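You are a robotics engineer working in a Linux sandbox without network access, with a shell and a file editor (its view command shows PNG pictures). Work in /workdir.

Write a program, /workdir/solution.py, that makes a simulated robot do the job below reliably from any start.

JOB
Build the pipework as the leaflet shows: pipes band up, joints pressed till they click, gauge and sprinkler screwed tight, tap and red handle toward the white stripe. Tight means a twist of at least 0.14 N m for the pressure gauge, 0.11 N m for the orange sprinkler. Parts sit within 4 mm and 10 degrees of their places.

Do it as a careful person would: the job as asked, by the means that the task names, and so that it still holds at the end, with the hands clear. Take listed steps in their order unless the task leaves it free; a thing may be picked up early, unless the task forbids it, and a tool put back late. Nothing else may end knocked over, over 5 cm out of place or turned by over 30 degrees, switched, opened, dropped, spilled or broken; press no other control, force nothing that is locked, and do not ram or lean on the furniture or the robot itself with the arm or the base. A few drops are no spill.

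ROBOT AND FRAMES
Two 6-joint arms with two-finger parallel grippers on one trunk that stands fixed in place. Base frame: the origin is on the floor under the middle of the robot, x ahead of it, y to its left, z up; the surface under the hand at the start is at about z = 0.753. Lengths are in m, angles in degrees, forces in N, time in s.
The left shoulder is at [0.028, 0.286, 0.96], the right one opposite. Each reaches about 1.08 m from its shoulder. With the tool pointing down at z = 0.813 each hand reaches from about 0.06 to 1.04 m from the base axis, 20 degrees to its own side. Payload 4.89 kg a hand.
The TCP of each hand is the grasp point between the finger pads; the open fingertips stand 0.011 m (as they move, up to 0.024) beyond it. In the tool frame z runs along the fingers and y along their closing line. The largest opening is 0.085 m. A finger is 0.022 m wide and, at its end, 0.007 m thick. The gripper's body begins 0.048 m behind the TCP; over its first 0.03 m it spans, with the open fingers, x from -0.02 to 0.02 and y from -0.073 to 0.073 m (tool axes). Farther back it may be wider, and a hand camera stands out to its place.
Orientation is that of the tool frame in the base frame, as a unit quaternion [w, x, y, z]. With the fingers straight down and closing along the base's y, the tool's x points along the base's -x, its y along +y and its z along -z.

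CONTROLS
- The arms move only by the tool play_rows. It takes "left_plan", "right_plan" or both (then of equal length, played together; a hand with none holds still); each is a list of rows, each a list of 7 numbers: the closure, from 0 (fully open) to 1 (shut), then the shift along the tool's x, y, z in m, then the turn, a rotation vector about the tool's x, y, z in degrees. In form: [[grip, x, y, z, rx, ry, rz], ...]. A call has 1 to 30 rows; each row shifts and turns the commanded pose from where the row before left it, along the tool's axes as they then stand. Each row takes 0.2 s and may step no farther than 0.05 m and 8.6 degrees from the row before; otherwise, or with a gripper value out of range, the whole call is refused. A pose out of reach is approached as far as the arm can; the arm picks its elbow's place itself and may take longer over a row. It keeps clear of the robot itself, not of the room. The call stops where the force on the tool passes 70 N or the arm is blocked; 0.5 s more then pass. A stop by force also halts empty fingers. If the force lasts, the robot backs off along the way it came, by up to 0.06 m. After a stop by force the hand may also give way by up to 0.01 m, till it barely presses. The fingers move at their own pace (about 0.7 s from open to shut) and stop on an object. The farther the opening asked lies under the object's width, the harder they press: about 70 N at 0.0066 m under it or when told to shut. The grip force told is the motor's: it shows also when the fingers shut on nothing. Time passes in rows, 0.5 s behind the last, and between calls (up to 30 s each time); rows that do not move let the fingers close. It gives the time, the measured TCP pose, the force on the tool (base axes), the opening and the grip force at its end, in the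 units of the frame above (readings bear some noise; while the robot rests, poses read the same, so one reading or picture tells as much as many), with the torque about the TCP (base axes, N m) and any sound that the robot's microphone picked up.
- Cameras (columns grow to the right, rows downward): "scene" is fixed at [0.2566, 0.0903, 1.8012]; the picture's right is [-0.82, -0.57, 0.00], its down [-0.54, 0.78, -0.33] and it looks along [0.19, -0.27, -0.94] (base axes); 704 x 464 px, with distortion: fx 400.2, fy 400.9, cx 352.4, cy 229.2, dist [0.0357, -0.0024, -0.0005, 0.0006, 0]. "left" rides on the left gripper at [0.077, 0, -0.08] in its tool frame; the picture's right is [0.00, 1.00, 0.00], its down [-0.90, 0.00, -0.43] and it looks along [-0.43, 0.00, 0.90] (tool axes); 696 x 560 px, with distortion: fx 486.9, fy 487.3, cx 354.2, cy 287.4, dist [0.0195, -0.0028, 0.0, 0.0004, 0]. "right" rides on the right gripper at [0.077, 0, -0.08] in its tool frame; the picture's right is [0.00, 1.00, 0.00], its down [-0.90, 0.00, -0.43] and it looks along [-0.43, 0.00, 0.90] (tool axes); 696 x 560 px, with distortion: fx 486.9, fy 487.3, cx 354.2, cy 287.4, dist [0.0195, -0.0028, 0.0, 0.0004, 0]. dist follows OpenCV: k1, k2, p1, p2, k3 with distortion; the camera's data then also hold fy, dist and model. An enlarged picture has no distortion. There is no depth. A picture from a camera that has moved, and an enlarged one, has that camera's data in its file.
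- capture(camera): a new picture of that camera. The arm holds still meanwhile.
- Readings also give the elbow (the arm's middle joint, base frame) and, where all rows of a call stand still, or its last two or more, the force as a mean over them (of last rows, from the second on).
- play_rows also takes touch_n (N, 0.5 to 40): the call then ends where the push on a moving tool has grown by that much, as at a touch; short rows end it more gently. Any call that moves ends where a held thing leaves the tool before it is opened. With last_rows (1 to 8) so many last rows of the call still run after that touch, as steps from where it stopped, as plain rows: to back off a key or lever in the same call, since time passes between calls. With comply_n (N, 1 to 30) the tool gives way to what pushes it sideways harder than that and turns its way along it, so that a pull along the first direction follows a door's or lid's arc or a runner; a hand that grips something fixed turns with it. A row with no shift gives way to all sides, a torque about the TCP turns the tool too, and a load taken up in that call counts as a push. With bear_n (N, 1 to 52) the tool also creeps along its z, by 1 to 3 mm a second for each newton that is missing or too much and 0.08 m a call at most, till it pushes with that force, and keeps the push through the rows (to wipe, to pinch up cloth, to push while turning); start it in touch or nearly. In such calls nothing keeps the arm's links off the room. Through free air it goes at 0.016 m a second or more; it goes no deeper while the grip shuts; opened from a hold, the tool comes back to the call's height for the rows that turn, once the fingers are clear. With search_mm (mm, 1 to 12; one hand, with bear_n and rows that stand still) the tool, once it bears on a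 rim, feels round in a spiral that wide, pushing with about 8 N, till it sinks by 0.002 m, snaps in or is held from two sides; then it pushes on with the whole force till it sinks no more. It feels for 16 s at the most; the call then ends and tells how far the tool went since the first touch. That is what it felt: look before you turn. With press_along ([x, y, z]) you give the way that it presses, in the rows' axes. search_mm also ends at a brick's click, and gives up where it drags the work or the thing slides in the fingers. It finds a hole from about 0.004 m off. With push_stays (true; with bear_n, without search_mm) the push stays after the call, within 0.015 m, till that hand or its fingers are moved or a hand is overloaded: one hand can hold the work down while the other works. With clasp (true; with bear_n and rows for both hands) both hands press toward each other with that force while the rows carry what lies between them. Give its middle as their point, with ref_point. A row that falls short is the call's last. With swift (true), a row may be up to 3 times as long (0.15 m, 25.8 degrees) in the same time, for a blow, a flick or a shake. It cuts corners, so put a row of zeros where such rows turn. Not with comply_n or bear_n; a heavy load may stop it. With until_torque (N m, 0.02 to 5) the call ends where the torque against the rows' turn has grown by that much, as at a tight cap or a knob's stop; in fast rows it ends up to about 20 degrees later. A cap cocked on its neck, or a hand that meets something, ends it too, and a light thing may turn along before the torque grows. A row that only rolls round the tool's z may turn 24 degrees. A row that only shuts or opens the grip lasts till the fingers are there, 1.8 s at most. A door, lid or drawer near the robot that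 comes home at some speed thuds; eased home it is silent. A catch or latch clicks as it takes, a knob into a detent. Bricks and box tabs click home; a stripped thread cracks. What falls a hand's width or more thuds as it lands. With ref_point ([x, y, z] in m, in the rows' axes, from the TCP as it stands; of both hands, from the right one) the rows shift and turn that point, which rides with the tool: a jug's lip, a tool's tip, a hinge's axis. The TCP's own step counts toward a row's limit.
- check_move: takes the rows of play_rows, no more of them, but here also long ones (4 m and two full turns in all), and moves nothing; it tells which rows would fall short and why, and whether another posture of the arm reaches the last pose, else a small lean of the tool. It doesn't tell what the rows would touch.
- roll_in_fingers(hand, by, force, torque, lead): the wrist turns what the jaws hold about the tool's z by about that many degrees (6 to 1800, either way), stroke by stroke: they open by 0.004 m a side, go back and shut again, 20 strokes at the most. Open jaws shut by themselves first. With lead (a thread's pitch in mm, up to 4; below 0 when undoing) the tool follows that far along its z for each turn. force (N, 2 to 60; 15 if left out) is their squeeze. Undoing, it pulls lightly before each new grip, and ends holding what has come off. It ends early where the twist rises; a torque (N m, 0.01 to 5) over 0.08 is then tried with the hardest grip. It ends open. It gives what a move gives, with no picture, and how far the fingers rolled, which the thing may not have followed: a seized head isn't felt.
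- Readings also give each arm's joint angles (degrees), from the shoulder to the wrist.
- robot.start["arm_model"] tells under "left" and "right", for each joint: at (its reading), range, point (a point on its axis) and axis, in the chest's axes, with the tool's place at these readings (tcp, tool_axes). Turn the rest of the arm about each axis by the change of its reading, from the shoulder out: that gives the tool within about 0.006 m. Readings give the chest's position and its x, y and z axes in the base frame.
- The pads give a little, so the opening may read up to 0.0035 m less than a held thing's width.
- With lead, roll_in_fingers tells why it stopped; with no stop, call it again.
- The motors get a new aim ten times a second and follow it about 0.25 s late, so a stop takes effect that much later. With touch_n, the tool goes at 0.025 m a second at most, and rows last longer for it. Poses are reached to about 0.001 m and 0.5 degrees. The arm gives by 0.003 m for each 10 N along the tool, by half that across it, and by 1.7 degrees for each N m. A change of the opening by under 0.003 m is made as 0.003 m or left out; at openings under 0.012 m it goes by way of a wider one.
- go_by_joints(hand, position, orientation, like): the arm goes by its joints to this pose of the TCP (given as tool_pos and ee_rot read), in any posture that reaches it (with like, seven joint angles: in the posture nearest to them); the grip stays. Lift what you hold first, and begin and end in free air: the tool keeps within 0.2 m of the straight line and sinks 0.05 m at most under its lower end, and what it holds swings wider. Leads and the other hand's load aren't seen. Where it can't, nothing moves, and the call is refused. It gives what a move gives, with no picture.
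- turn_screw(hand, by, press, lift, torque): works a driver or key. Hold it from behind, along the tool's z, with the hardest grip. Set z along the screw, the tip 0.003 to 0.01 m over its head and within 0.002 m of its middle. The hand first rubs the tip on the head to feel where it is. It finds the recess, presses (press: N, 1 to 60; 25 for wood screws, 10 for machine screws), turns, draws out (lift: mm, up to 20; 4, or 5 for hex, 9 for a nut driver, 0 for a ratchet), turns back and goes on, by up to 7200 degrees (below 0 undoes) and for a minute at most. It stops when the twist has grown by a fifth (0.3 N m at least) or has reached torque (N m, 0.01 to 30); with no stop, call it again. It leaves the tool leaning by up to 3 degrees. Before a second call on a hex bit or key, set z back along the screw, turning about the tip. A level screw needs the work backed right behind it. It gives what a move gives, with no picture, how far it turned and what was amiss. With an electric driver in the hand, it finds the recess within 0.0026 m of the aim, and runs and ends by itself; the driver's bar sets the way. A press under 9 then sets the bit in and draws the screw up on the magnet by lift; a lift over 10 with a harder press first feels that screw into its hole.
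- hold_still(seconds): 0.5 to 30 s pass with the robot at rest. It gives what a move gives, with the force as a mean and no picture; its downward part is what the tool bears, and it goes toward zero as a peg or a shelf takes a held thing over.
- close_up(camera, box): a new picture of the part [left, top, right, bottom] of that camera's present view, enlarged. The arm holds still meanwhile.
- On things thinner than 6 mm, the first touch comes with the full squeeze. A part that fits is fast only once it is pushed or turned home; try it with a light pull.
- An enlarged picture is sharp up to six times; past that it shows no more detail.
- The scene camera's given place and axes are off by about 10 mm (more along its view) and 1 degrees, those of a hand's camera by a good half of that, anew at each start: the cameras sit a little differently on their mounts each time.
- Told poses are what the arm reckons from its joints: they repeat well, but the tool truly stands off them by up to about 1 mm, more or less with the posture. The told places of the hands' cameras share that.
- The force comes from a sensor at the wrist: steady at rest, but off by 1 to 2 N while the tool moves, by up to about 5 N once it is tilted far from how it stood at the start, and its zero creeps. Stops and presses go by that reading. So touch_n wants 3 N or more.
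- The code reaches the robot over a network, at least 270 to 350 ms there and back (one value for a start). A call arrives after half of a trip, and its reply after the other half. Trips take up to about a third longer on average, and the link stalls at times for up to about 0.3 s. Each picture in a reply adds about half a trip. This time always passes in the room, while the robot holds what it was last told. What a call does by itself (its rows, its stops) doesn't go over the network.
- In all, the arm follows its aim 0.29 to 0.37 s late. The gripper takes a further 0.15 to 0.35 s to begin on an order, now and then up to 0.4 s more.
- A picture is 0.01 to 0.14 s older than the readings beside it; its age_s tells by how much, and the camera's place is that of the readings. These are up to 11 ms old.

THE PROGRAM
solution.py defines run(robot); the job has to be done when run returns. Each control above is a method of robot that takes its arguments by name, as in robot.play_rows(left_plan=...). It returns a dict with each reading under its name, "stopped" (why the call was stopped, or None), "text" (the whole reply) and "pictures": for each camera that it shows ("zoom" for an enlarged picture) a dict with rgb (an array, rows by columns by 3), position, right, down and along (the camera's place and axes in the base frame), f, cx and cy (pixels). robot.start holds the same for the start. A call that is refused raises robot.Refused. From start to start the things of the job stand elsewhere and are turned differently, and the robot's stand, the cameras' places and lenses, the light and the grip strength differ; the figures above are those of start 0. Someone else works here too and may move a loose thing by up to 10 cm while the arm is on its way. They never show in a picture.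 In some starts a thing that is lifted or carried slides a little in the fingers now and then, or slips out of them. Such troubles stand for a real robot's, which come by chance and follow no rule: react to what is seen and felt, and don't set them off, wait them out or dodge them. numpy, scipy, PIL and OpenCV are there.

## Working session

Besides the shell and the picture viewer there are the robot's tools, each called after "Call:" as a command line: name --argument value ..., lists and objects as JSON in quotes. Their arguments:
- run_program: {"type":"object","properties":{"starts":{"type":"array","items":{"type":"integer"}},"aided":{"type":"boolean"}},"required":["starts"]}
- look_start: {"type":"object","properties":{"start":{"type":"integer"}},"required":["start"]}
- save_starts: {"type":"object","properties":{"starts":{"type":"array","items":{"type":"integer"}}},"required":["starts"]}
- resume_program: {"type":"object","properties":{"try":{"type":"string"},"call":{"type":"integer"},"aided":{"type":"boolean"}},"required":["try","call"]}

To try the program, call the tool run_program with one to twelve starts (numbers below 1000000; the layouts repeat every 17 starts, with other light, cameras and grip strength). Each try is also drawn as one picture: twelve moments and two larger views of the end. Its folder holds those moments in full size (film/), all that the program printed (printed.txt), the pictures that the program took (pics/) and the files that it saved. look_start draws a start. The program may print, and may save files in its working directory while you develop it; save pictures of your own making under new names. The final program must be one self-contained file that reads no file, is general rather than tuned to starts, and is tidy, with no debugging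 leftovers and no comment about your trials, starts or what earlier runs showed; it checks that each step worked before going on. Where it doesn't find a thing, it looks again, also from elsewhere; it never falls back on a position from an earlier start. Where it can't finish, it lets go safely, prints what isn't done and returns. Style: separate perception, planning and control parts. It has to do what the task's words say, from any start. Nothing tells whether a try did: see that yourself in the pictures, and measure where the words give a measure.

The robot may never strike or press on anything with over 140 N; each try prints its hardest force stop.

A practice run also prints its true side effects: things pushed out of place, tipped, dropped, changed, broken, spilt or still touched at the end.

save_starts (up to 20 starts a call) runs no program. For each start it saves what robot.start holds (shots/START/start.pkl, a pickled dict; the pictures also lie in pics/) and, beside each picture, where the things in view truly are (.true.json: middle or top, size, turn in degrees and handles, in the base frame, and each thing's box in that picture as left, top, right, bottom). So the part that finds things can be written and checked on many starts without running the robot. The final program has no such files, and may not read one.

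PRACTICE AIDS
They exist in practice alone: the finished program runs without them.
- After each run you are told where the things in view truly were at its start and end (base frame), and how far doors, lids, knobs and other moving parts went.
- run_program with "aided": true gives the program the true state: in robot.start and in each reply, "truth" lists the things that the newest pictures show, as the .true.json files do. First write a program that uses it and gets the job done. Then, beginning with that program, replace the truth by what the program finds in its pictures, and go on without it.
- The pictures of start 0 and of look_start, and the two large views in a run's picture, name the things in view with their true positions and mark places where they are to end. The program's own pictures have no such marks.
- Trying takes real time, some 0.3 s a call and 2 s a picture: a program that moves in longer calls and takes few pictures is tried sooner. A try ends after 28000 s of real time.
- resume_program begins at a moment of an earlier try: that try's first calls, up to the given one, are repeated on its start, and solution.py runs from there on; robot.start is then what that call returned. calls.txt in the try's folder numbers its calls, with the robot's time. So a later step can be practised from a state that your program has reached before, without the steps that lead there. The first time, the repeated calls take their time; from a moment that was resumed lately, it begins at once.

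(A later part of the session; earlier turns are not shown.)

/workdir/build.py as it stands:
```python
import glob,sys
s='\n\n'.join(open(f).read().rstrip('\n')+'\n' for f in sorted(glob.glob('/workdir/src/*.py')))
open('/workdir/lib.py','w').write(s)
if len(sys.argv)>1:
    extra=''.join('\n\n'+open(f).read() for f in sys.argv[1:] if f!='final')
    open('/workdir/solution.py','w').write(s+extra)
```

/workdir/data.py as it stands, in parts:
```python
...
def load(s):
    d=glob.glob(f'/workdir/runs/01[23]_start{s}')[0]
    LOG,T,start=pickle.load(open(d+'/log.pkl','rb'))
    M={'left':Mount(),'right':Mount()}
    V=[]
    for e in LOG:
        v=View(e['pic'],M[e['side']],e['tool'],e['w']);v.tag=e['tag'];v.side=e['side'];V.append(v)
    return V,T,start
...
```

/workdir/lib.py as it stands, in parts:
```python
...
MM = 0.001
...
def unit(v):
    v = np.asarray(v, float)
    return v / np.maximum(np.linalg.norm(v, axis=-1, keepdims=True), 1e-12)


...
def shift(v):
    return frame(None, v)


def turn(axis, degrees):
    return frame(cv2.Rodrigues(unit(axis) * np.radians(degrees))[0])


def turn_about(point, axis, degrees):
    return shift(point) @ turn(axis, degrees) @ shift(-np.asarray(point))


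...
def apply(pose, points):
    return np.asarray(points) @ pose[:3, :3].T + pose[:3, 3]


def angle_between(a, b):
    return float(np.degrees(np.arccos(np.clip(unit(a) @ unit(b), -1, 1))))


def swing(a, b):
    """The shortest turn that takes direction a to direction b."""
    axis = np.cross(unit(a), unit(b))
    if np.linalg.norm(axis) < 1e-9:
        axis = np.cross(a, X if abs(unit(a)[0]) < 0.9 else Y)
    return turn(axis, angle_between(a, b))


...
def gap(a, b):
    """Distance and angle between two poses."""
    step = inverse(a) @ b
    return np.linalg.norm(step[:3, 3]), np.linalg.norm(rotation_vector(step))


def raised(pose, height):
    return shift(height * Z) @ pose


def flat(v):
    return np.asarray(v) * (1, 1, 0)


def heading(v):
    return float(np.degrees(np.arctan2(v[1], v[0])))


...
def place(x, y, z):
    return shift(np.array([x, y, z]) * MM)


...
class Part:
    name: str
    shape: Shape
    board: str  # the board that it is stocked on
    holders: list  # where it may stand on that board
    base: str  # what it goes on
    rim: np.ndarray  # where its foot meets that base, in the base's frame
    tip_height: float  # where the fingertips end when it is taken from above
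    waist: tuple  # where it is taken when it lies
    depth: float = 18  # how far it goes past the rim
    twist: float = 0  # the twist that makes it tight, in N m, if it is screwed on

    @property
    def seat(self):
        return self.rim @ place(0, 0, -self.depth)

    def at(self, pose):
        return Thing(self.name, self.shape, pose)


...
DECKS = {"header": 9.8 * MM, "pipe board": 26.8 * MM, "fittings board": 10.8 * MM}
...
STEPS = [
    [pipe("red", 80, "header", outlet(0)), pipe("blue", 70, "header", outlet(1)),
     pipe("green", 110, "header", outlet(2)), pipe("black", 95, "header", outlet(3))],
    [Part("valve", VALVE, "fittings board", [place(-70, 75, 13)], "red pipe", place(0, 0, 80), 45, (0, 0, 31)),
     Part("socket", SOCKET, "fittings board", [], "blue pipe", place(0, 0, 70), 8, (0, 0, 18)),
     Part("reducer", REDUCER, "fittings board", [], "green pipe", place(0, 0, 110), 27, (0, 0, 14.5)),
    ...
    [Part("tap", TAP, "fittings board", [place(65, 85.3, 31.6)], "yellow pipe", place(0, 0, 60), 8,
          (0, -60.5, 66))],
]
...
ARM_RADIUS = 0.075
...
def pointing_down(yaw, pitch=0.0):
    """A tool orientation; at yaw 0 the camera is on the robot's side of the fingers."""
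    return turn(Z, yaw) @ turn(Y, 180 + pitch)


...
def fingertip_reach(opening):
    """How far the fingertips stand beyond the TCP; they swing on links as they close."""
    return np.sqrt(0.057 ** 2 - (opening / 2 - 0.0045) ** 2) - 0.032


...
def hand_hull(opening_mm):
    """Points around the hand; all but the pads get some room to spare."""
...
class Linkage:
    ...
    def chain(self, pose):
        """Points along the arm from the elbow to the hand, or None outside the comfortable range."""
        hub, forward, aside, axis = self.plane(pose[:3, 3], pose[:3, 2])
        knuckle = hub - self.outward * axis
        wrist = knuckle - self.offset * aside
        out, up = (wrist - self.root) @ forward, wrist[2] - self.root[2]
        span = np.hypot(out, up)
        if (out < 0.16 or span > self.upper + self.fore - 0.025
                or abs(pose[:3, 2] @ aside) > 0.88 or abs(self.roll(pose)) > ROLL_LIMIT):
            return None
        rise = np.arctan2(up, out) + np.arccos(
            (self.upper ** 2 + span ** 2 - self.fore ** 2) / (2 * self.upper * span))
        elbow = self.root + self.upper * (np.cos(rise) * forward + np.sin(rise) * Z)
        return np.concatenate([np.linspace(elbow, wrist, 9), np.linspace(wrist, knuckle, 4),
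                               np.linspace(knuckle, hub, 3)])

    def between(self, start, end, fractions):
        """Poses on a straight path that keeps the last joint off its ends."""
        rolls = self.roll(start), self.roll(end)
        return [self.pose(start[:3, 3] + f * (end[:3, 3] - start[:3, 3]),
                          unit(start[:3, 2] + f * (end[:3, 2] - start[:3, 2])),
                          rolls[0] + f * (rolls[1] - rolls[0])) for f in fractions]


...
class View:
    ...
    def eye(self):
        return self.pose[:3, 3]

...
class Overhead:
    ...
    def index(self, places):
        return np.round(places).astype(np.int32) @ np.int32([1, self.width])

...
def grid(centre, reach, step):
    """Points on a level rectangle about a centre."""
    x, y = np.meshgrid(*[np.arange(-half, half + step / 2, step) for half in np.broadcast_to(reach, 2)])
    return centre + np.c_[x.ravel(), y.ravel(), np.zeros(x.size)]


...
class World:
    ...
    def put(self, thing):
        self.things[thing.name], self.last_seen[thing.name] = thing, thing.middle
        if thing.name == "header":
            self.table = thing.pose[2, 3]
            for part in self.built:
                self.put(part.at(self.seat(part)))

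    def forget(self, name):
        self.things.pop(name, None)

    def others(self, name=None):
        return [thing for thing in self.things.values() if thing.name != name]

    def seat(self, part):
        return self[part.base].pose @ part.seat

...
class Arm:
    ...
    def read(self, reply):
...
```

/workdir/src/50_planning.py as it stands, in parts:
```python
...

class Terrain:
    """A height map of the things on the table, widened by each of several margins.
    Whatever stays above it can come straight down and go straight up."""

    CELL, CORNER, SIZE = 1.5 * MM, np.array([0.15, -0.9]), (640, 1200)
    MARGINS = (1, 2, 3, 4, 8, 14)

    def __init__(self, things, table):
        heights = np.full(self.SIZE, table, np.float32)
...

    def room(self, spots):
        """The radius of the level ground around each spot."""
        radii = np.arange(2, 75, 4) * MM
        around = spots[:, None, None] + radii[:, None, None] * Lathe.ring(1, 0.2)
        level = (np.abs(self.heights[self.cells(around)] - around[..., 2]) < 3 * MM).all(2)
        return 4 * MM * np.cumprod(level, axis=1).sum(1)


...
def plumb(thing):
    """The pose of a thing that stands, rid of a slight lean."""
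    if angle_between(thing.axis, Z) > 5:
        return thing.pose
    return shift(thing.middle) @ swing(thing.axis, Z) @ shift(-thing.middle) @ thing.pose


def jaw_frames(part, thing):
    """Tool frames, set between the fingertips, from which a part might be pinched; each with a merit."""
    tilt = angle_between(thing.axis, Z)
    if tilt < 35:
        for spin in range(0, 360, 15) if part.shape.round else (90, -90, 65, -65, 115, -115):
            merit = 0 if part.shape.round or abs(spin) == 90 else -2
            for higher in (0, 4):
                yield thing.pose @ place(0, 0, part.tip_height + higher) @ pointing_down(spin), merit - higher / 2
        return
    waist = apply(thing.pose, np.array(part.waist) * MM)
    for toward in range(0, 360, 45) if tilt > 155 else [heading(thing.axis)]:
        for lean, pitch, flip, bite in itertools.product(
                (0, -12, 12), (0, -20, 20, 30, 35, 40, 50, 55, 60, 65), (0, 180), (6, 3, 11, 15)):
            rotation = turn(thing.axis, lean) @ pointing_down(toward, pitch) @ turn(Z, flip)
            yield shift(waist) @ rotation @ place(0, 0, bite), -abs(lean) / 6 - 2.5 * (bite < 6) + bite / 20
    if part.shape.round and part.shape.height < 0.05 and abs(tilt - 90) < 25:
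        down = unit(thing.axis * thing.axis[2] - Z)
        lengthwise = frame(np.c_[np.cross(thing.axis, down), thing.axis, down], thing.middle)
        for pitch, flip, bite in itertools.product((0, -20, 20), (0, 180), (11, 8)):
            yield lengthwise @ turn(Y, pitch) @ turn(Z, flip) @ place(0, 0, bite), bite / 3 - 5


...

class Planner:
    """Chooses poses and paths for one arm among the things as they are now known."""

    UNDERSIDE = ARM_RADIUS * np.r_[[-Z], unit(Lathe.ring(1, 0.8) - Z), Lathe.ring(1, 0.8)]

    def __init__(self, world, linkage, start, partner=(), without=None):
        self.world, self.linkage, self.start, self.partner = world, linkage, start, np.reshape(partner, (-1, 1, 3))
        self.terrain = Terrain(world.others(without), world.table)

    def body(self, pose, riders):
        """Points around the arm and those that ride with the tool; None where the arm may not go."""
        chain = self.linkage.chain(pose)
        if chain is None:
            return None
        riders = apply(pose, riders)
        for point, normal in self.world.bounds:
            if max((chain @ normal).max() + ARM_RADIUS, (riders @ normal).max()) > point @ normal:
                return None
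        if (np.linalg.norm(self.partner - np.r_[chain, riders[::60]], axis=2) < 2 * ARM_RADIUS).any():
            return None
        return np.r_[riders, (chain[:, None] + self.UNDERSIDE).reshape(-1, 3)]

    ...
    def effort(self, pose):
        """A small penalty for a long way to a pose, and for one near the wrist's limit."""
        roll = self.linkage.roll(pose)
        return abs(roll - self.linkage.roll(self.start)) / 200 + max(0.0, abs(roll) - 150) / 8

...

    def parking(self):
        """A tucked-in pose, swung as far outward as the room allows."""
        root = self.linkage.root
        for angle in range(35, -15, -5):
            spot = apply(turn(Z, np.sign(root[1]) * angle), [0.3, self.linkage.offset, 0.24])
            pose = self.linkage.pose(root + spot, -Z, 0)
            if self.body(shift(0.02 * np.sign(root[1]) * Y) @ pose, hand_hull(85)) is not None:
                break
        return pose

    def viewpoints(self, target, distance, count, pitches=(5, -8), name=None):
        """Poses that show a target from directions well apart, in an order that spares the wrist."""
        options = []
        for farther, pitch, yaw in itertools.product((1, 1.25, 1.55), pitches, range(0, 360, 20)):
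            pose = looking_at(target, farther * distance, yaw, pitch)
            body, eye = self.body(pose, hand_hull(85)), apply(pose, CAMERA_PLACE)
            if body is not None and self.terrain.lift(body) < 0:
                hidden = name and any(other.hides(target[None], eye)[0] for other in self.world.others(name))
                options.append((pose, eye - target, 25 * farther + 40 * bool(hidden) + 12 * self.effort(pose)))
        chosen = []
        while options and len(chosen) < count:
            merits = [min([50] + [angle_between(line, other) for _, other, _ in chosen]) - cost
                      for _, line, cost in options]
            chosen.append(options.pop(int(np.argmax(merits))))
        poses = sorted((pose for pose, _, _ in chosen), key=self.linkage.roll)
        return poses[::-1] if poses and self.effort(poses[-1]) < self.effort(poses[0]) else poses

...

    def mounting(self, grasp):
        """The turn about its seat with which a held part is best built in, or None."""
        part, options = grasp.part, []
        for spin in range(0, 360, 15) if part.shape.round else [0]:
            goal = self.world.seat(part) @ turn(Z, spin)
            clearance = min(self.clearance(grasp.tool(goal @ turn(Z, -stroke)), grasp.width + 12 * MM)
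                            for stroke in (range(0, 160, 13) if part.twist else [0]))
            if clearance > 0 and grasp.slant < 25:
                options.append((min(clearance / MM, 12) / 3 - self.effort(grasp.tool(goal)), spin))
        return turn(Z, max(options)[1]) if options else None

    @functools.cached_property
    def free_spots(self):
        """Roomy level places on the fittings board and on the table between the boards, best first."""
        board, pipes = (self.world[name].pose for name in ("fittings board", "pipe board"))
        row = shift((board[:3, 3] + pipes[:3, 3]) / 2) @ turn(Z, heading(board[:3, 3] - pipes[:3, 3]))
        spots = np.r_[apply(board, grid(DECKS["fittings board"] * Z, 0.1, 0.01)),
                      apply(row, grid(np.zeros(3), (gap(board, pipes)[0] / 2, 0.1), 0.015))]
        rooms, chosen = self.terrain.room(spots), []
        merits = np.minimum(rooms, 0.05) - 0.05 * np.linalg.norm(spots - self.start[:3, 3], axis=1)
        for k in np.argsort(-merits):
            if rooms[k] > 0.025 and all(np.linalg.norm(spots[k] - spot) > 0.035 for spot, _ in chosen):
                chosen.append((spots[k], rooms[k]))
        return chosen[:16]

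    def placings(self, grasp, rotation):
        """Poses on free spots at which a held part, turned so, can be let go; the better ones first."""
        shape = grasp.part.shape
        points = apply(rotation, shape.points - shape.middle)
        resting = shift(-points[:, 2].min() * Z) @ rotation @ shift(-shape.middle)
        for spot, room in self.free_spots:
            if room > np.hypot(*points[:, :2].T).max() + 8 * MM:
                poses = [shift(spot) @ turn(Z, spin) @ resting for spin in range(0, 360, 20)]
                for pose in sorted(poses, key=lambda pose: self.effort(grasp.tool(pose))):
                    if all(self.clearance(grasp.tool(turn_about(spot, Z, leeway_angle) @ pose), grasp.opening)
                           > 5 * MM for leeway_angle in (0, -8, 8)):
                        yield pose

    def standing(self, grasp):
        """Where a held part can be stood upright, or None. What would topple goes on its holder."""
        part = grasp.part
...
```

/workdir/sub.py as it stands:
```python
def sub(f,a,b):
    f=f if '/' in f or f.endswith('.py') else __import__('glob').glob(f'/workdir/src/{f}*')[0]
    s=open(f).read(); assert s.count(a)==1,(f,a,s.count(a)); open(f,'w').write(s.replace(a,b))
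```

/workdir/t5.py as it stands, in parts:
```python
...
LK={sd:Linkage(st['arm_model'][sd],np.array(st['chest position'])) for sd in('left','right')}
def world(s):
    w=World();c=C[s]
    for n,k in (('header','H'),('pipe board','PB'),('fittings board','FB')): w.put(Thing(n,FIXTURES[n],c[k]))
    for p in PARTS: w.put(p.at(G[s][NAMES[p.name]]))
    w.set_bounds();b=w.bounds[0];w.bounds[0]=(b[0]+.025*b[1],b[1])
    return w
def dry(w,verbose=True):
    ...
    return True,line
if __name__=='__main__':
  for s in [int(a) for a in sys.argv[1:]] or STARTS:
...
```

```bash
cd /workdir && export OMP_NUM_THREADS=1 && python3 - <<'E'
from sub import sub
sub('25','self.fore - 0.025','self.fore - 0.012')
sub('25','''    def between(self''','''    def reaches(self, position):
        return self.chain(self.pose(position, -Z, 0)) is not None

    def between(self''')
sub('20','''in N m, if it is screwed on
''','''in N m, if it is screwed on
    lean: float = 0  # how it tips about its x when it stands on level ground
''')
sub('20','(0, -60.5, 66))','(0, -60.5, 66), lean=-3.4)')
sub('50','''            merit = 0 if part.shape.round or abs(spin) == 90 else -2
            for higher in (0, 4):
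                yield thing.pose @ place(0, 0, part.tip_height + higher) @ pointing_down(spin), merit - higher / 2
''','''            merit = 0 if part.shape.round or abs(spin) == 90 else -2
            for higher, pitch in ((0, 0), (4, 0)) + (() if part.twist else ((1, 14), (1, -14))):
                jaws = thing.pose @ place(0, 0, part.tip_height + higher) @ pointing_down(spin, pitch)
                yield jaws, merit - higher / 2 - abs(pitch) / 4
''')
sub('50','''    def room(self, spots):''','''    def is_level(self, points, height):
        """Whether the ground under the points lies at that height, with nothing standing close by."""
        cells = self.cells(points)
        return self.heights[cells].min() > height - 3 * MM and self.layers[-2][cells].max() < height + 3 * MM

    def room(self, spots):''')
sub('50','np.arange(2, 75, 4)','np.arange(2, 52, 4)')
sub('50','''    def __init__(self, world, linkage, start, partner=(), without=None):
        self.world, self.linkage, self.start, self.partner = world, linkage, start, np.reshape(partner, (-1, 1, 3))
        self.terrain = Terrain(world.others(without), world.table)
''','''    def __init__(self, world, linkage, partner, start, without=None):
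        self.world, self.linkage, self.partner, self.start = world, linkage, partner, start
        self.terrain = Terrain(world.others(without), world.table)
        parked = parking(partner, world.bounds)
        self.parked = np.r_[partner.chain(parked), apply(parked, np.outer((0, -0.08, -0.16), Z))][:, None]
''')
sub('50','''        for point, normal in self.world.bounds:
            if max((chain @ normal).max() + ARM_RADIUS, (riders @ normal).max()) > point @ normal:
                return None
        if (np.linalg.norm(self.partner - np.r_[chain, riders[::60]], axis=2) < 2 * ARM_RADIUS).any():
            return None
''','''        if (not within(self.world.bounds, chain, ARM_RADIUS) or not within(self.world.bounds, riders, 0)
                or np.linalg.norm(self.parked - np.r_[chain, riders[::150]], axis=2).min() < 2 * ARM_RADIUS):
            return None
''')
s=open('src/50_planning.py').read()
a=s.index('    def parking(self)');b=s.index('    def viewpoints')
s=s[:a]+s[b:]
s=s.replace('''class Planner:''','''def within(bounds, points, margin):
    return all((points @ normal).max() + margin < point @ normal for point, normal in bounds)


def parking(linkage, bounds):
    """A tucked-in pose of an arm, swung as far outward as the room allows."""
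    for angle in range(32, -5, -4):
        spot = apply(turn(Z, np.sign(linkage.root[1]) * angle), [0.3, linkage.offset, 0.24])
        pose = linkage.pose(linkage.root + spot, -Z, 0)
        if within(bounds, linkage.chain(pose)[4:], ARM_RADIUS + 0.02):
            break
    return pose


class Planner:''')
s=s[:s.index('    def mounting(self')]+'''    def mounting(self, grasp):
        """The turn about its seat with which a held part is best built in, or None."""
        part, options = grasp.part, []
        if grasp.slant > 24:
            return None
        for spin in range(0, 360, 15) if part.shape.round else [0]:
            goal = self.world.seat(part) @ turn(Z, spin)
            if self.linkage.chain(raised(grasp.tool(goal), part.depth * MM + HOVER)) is not None:
                clearance = min(self.clearance(grasp.tool(goal @ turn(Z, -stroke)), grasp.width + 12 * MM)
                                for stroke in (range(0, 160, 26) if part.twist else [0]))
                if clearance > 0:
                    options.append((min(clearance / MM, 12) / 3 - self.effort(grasp.tool(goal)), spin))
        return turn(Z, max(options)[1]) if options else None

    def square_on(self, pose, height, opening, stroke=0):
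        """A tool pose on a part's axis, with the fingertips at a height on it and room to turn by a stroke."""
        def merit(tool):
            clearance = min(self.clearance(tool @ turn(Z, angle), opening + 10 * MM)
                            for angle in range(0, stroke + 1, 26))
            return min(clearance / MM, 12) / 3 - self.effort(tool) if clearance > 0 else -np.inf
        tools = [pose @ shift((height + fingertip_reach(opening)) * Z) @ pointing_down(spin)
                 for spin in range(0, 360, 15)]
        best = max(tools, key=merit)
        return best if merit(best) > -np.inf else None

    @functools.cached_property
    def free_spots(self):
        """Level places on the fittings board and on the table between the boards, the roomy ones first."""
        board, pipes = (self.world[name].pose for name in ("fittings board", "pipe board"))
        row = shift((board[:3, 3] + pipes[:3, 3]) / 2) @ turn(Z, heading(board[:3, 3] - pipes[:3, 3]))
        spots = np.r_[apply(board, grid(DECKS["fittings board"] * Z, 0.1, 0.01)),
                      apply(row, grid(np.zeros(3), (gap(board, pipes)[0] / 2, 0.11), 0.015))]
        rooms, chosen = self.terrain.room(spots), []
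        for k in np.argsort(-rooms, kind="stable"):
            if rooms[k] > 0.026 and (np.linalg.norm(spots[chosen] - spots[k], axis=1) > 0.025).all():
                chosen.append(k)
        chosen.sort(key=lambda k: 0.08 * np.linalg.norm(spots[k] - self.start[:3, 3]) - min(rooms[k], 0.044))
        return spots[chosen]

    def placings(self, grasp, rotation, spots, spare):
        """Poses on the spots at which a held part, turned so, can be let go, with or without room to spare."""
        shape = grasp.part.shape
        turned = rotation @ shift(-shape.middle)
        resting = raised(turned, -apply(turned, shape.points)[:, 2].min())
        for spot in spots:
            poses = [shift(spot) @ turn(Z, spin) @ resting for spin in range(0, 360, 20)]
            for pose in sorted(poses, key=lambda pose: self.effort(grasp.tool(pose))):
                if self.terrain.is_level(apply(pose, shape.points), spot[2]) and all(
                        self.clearance(grasp.tool(turn_about(spot, Z, angle) @ pose), grasp.opening) > spare * 5 * MM
                        for angle in ((0, -8, 8) if spare else (0,))):
                    yield pose

    def standing(self, grasp, spare=True):
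        """Where a held part can be stood upright, or None. One that is held from above has to go
        where an arm that reaches its seat can take it."""
        part, spots = grasp.part, self.free_spots
        if apply(grasp.tool(np.eye(4)), hand_hull(round(grasp.width / MM)))[:, 2].min() < spare * 1.5 * MM:
            return None
        if grasp.slant < 24:
            above = (part.shape.height + 2 * HOVER) * Z
            able = [arm for arm in (self.linkage, self.partner) if arm.reaches(self.world.seat(part)[:3, 3] + above)]
            spots = [spot for spot in spots if any(arm.reaches(spot + above) for arm in able)]
        return next(self.placings(grasp, turn(X, part.lean), spots, spare), None)

    def laying(self, grasp, spare=True):
        """Where a held part can be laid, or None; with room to spare, it is easy to stand up from there."""
        approach = flat(grasp.hold[2, :3])
        if np.linalg.norm(approach) < 0.3:
            return None
        for pose in itertools.islice(self.placings(grasp, swing(approach, -Z), self.free_spots, spare), 80):
            if not spare or self.righting_grasp(grasp.part, grasp.part.at(pose), least_merit=0):
                return pose
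        return None

    def staging(self, grasp):
        """Where to put down a held part that cannot be built in as it is held, or None."""
        for spare, find in ((True, self.standing), (False, self.standing), (True, self.laying), (False, self.laying)):
            pose = find(grasp, spare)
            if pose is not None:
                return pose
        return None

    def righting_grasp(self, part, thing, least_merit=-9):
        """A grasp with which a part that lies can be stood up, or None."""
        return next((grasp for grasp in self.grasps(part, thing, (25, 66), least_merit)[:10]
                     if grasp.merit > least_merit + 3 and self.standing(grasp) is not None), None)

    def direct_grasp(self, part):
        """A grasp with which a part can be built in at once, or None."""
        hopeless = set()
        for grasp in self.grasps(part, self.world[part.name], (0, 15)):
            kind = tuple(np.round(grasp.hold[:3, 2 * part.shape.round:3], 2).ravel())
            if kind not in hopeless and self.mounting(grasp) is not None:
                return grasp
            hopeless.add(kind)
        return None

    def staging_grasp(self, part):
        """A grasp with which a part can be put down again in a handier way, or None."""
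        thing = self.world[part.name]
        grasps = self.grasps(part, thing)
        if angle_between(thing.axis, Z) < 35:
            return next((grasp for grasp in grasps[:6] if self.standing(grasp) is not None), None)
        righting = self.righting_grasp(part, thing)
        for grasp in [grasp for grasp in grasps if 30 < grasp.slant < 152][:6]:
            if righting and righting.merit > min(2.5, grasp.merit - 1.5):
                break
            if self.laying(grasp) is not None:
                return grasp
        return righting

    def dragging(self, part):
        """Where shut fingertips have to touch a hemmed-in part, and which way they draw it free; or None."""
        thing, options = self.world[part.name], []
        points = thing.points
        middle = points[np.linalg.norm(flat(points - thing.middle), axis=1) < 12 * MM]
        top, upper = middle[middle[:, 2].argmax()], points[points[:, 2] > points[:, 2].min() + 6 * MM]
        inward = unit(flat(self.world["fittings board"].middle - top))
        for angle in range(0, 360, 45):
            way = turn(Z, heading(thing.axis) + angle)[:3, 0]
            travel = DRAG * (way + (way @ thing.axis) * flat(thing.axis)) / 2
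            blocked = np.mean(self.terrain.heights[self.terrain.cells(upper + travel)] > upper[:, 2])
            freed = self.grasps(part, thing.at(shift(travel) @ thing.pose), least_merit=-2)
            for flip in (0, 180):
                tool = shift(top - 7 * MM * way + fingertip_reach(0) * Z) @ pointing_down(heading(way) + flip)
                if all(self.clearance(shift(share * DRAG * way) @ tool, 0) > 0 for share in (0, 0.5, 1)):
                    merit = (freed[0].merit if freed else -3) + 3 * min(0, way @ inward) - 100 * blocked
                    options.append((merit - self.effort(tool), tool, way))
        return max(options, key=lambda option: option[0])[1:] if options else None
'''
s=s.replace('''class Terrain:''','''HOVER = 22 * MM
DRAG = 30 * MM


class Terrain:''').replace('=\n\n\nHOVER','=\n\nHOVER')
open('src/50_planning.py','w').write(s)
s=open('t5.py').read()
s=s[:s.index('def dry')]+'''def dry(w):
    at={sd:parking(LK[sd],w.bounds) for sd in LK};line=''
    def pl(sd,wo=None): return Planner(w,LK[sd],LK['left' if sd=='right' else 'right'],at[sd],wo)
    def choose(pend):
        for t in (Planner.direct_grasp,Planner.staging_grasp,Planner.dragging):
            for k in (0,1):
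                for p in pend:
                    sd=('left','right')[(p.board!='pipe board')^k];g=t(pl(sd,p.name),p)
                    if g: return p,sd,k,g
    for step in STEPS:
        for it in range(14):
            pend=[p for p in step if p not in w.built]
            if not pend: break
            ch=choose(pend)
            if not ch: return False,line+f' STUCK {[p.name for p in pend]}'
            p,sd,k,g=ch
            if isinstance(g,tuple):
                t=w[p.name];way=g[1];w.put(t.at(shift(DRAG*(way+(way@t.axis)*flat(t.axis))/2)@t.pose));line+=f' DRAG {p.name} {heading(way):.0f}';continue
            at[sd]=g.tool(plumb(w[p.name]));w.forget(p.name);P=pl(sd);sp=P.mounting(g)
            if sp is not None:
                w.built.append(p);w.put(p.at(w.seat(p)));at[sd]=g.tool(w.seat(p)@sp)
                if g.merit<4 or k or g.slant>1: line+=f' {p.name}:{sd[0]}{g.merit:.0f}/s{g.slant:.0f}'
            else:
                d=P.staging(g)
                if d is None: return False,line+f' NODEST {p.name}'
                line+=f' {p.name[:4]}{"^~"[int(d[2,2]<.5)]}{sd[0] if k else ""}(m{g.merit:.0f} t{angle_between(at[sd][:3,2],-Z):.0f} s{g.slant:.0f} w{g.width/MM:.0f})';w.put(p.at(d));at[sd]=g.tool(d)
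        else: return False,line+' LOOP'
    return True,line
'''+s[s.index("if __name__"):]
open('t5.py','w').write(s)
E
python3 build.py && python3 t5.py
```

```text
0 True  DRAG socket 98 sock^(m1 t30 s42 w31) redu~(m7 t0 s96 w29) redu^(m4 t30 s60 w29) 6.8s
1 True  sock^(m6 t30 s61 w31) redu~(m4 t5 s90 w44) redu^(m5 t30 s60 w29) spri^(m6 t30 s62 w29) tap:r1/s14 4.5s
2 True  redu^(m6 t30 s65 w29) 2.7s
20 True  sock~(m7 t0 s90 w31) sock^(m5 t30 s60 w31) redu~(m6 t0 s95 w29) redu^(m6 t30 s60 w29) 4.6s
4 True  sock^(m6 t50 s42 w31) redu^(m6 t35 s61 w29) sprinkler:r4/s0 3.4s
5 True  sock~(m6 t1 s90 w38) sock^(m5 t30 s60 w31) redu~(m7 t0 s96 w29) redu^(m7 t30 s60 w29) 5.9s
6 True  black pipe:l3/s14 redu~(m7 t0 s97 w29) redu^(m6 t30 s60 w29) riser:l3/s14 sprinkler:r3/s0 3.9s
7 True  redu^(m3 t35 s60 w29) yellow pipe:l3/s14 2.7s
8 True  green pipe:l3/s14 black pipe:r7/s0 sock~(m6 t20 s70 w31) sock^(m5 t30 s60 w31) redu~(m3 t7 s90 w44) redu^(m4 t30 s60 w29) riser:l3/s14 5.2s
9 True  sock~(m7 t20 s109 w31) sock^(m6 t30 s60 w31) redu~(m7 t0 s95 w29) redu^(m6 t30 s60 w29) 5.4s
10 True  sock^(m4 t30 s61 w31) redu~(m4 t0 s95 w29) redu^(m7 t30 s60 w29) spri^(m6 t30 s60 w29) 4.7s
11 True  sock^(m4 t32 s42 w31) redu^(m7 t35 s62 w29) spri^(m6 t30 s61 w29) 3.6s
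12 True  sock~(m4 t20 s90 w38) sock^(m4 t30 s60 w31) redu~(m7 t0 s98 w29) redu^(m7 t30 s60 w29) sprinkler:r1/s0 5.4s
13 True  cap:r3/s14 sock^(m6 t30 s59 w31) redu^(m6 t35 s61 w29) sprinkler:l7/s0 3.1s
14 True  sock~(m7 t0 s90 w31) sock^(m7 t30 s60 w31) redu~(m7 t0 s96 w29) redu^(m6 t30 s60 w29) spri^(m6 t30 s61 w29) 6.0s
15 True  sock~(m4 t12 s90 w31) sock^(m6 t30 s60 w31) redu~(m4 t12 s97 w29) redu^(m6 t30 s60 w29) spri^(m6 t30 s62 w29) 5.5s
16 True  valve:r1/s14 sock~(m5 t12 s89 w31) sock^(m6 t55 s35 w31) redu^(m6 t30 s65 w29) tap^(m6 t0 s0 w29) tap:l3/s14 4.2s
```

```bash
cd /workdir && export OMP_NUM_THREADS=1 && python3 - <<'E'
from data import *
for s in (0,1,5):
    V,T,st=load(s);print([v.opening_mm for v in V if v.tag=='pads'])
print(st['arm_model']['left']['range'])
E
grep -h -o '"width[^,]*' runs/011_start100/calls.txt | head -3; sed -n 1,6p runs/011_start100/calls.txt | cut -c1-300; ls runs/011_start100 runs/011_start100/pics | head -20; df -h /workdir | tail -1; du -sh runs; free -m
```

```text
[22.3, 45.3]
[22.3, 45.4]
[22.4, 45.2]
[[-170.0, 170.0], [-95.0, 112.0], [0.0, 0.0], [2.0, 164.0], [-66.0, 273.0], [-170.0, 170.0], [-175.0, 175.0]]
1 2.6 s play_rows
2 4.8 s play_rows
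3 5.1 s capture
4 7.8 s play_rows
5 8.1 s capture
6 9.7 s play_rows
runs/011_start100:
calls.txt
film
film.png
log.txt
pics
printed.txt
solution.py

runs/011_start100/pics:
000_left.json
000_left.png
000_right.json
000_right.png
000_scene.json
000_scene.png
003_scene.json
003_scene.png
005_left.json
005_left.png
/dev/vda        252G  2.7G   79G   4% /
1.3G	runs
               total        used        free      shared  buff/cache   available
Mem:            3984         380        3457          13         370        3603
Swap:              0           0           0
```

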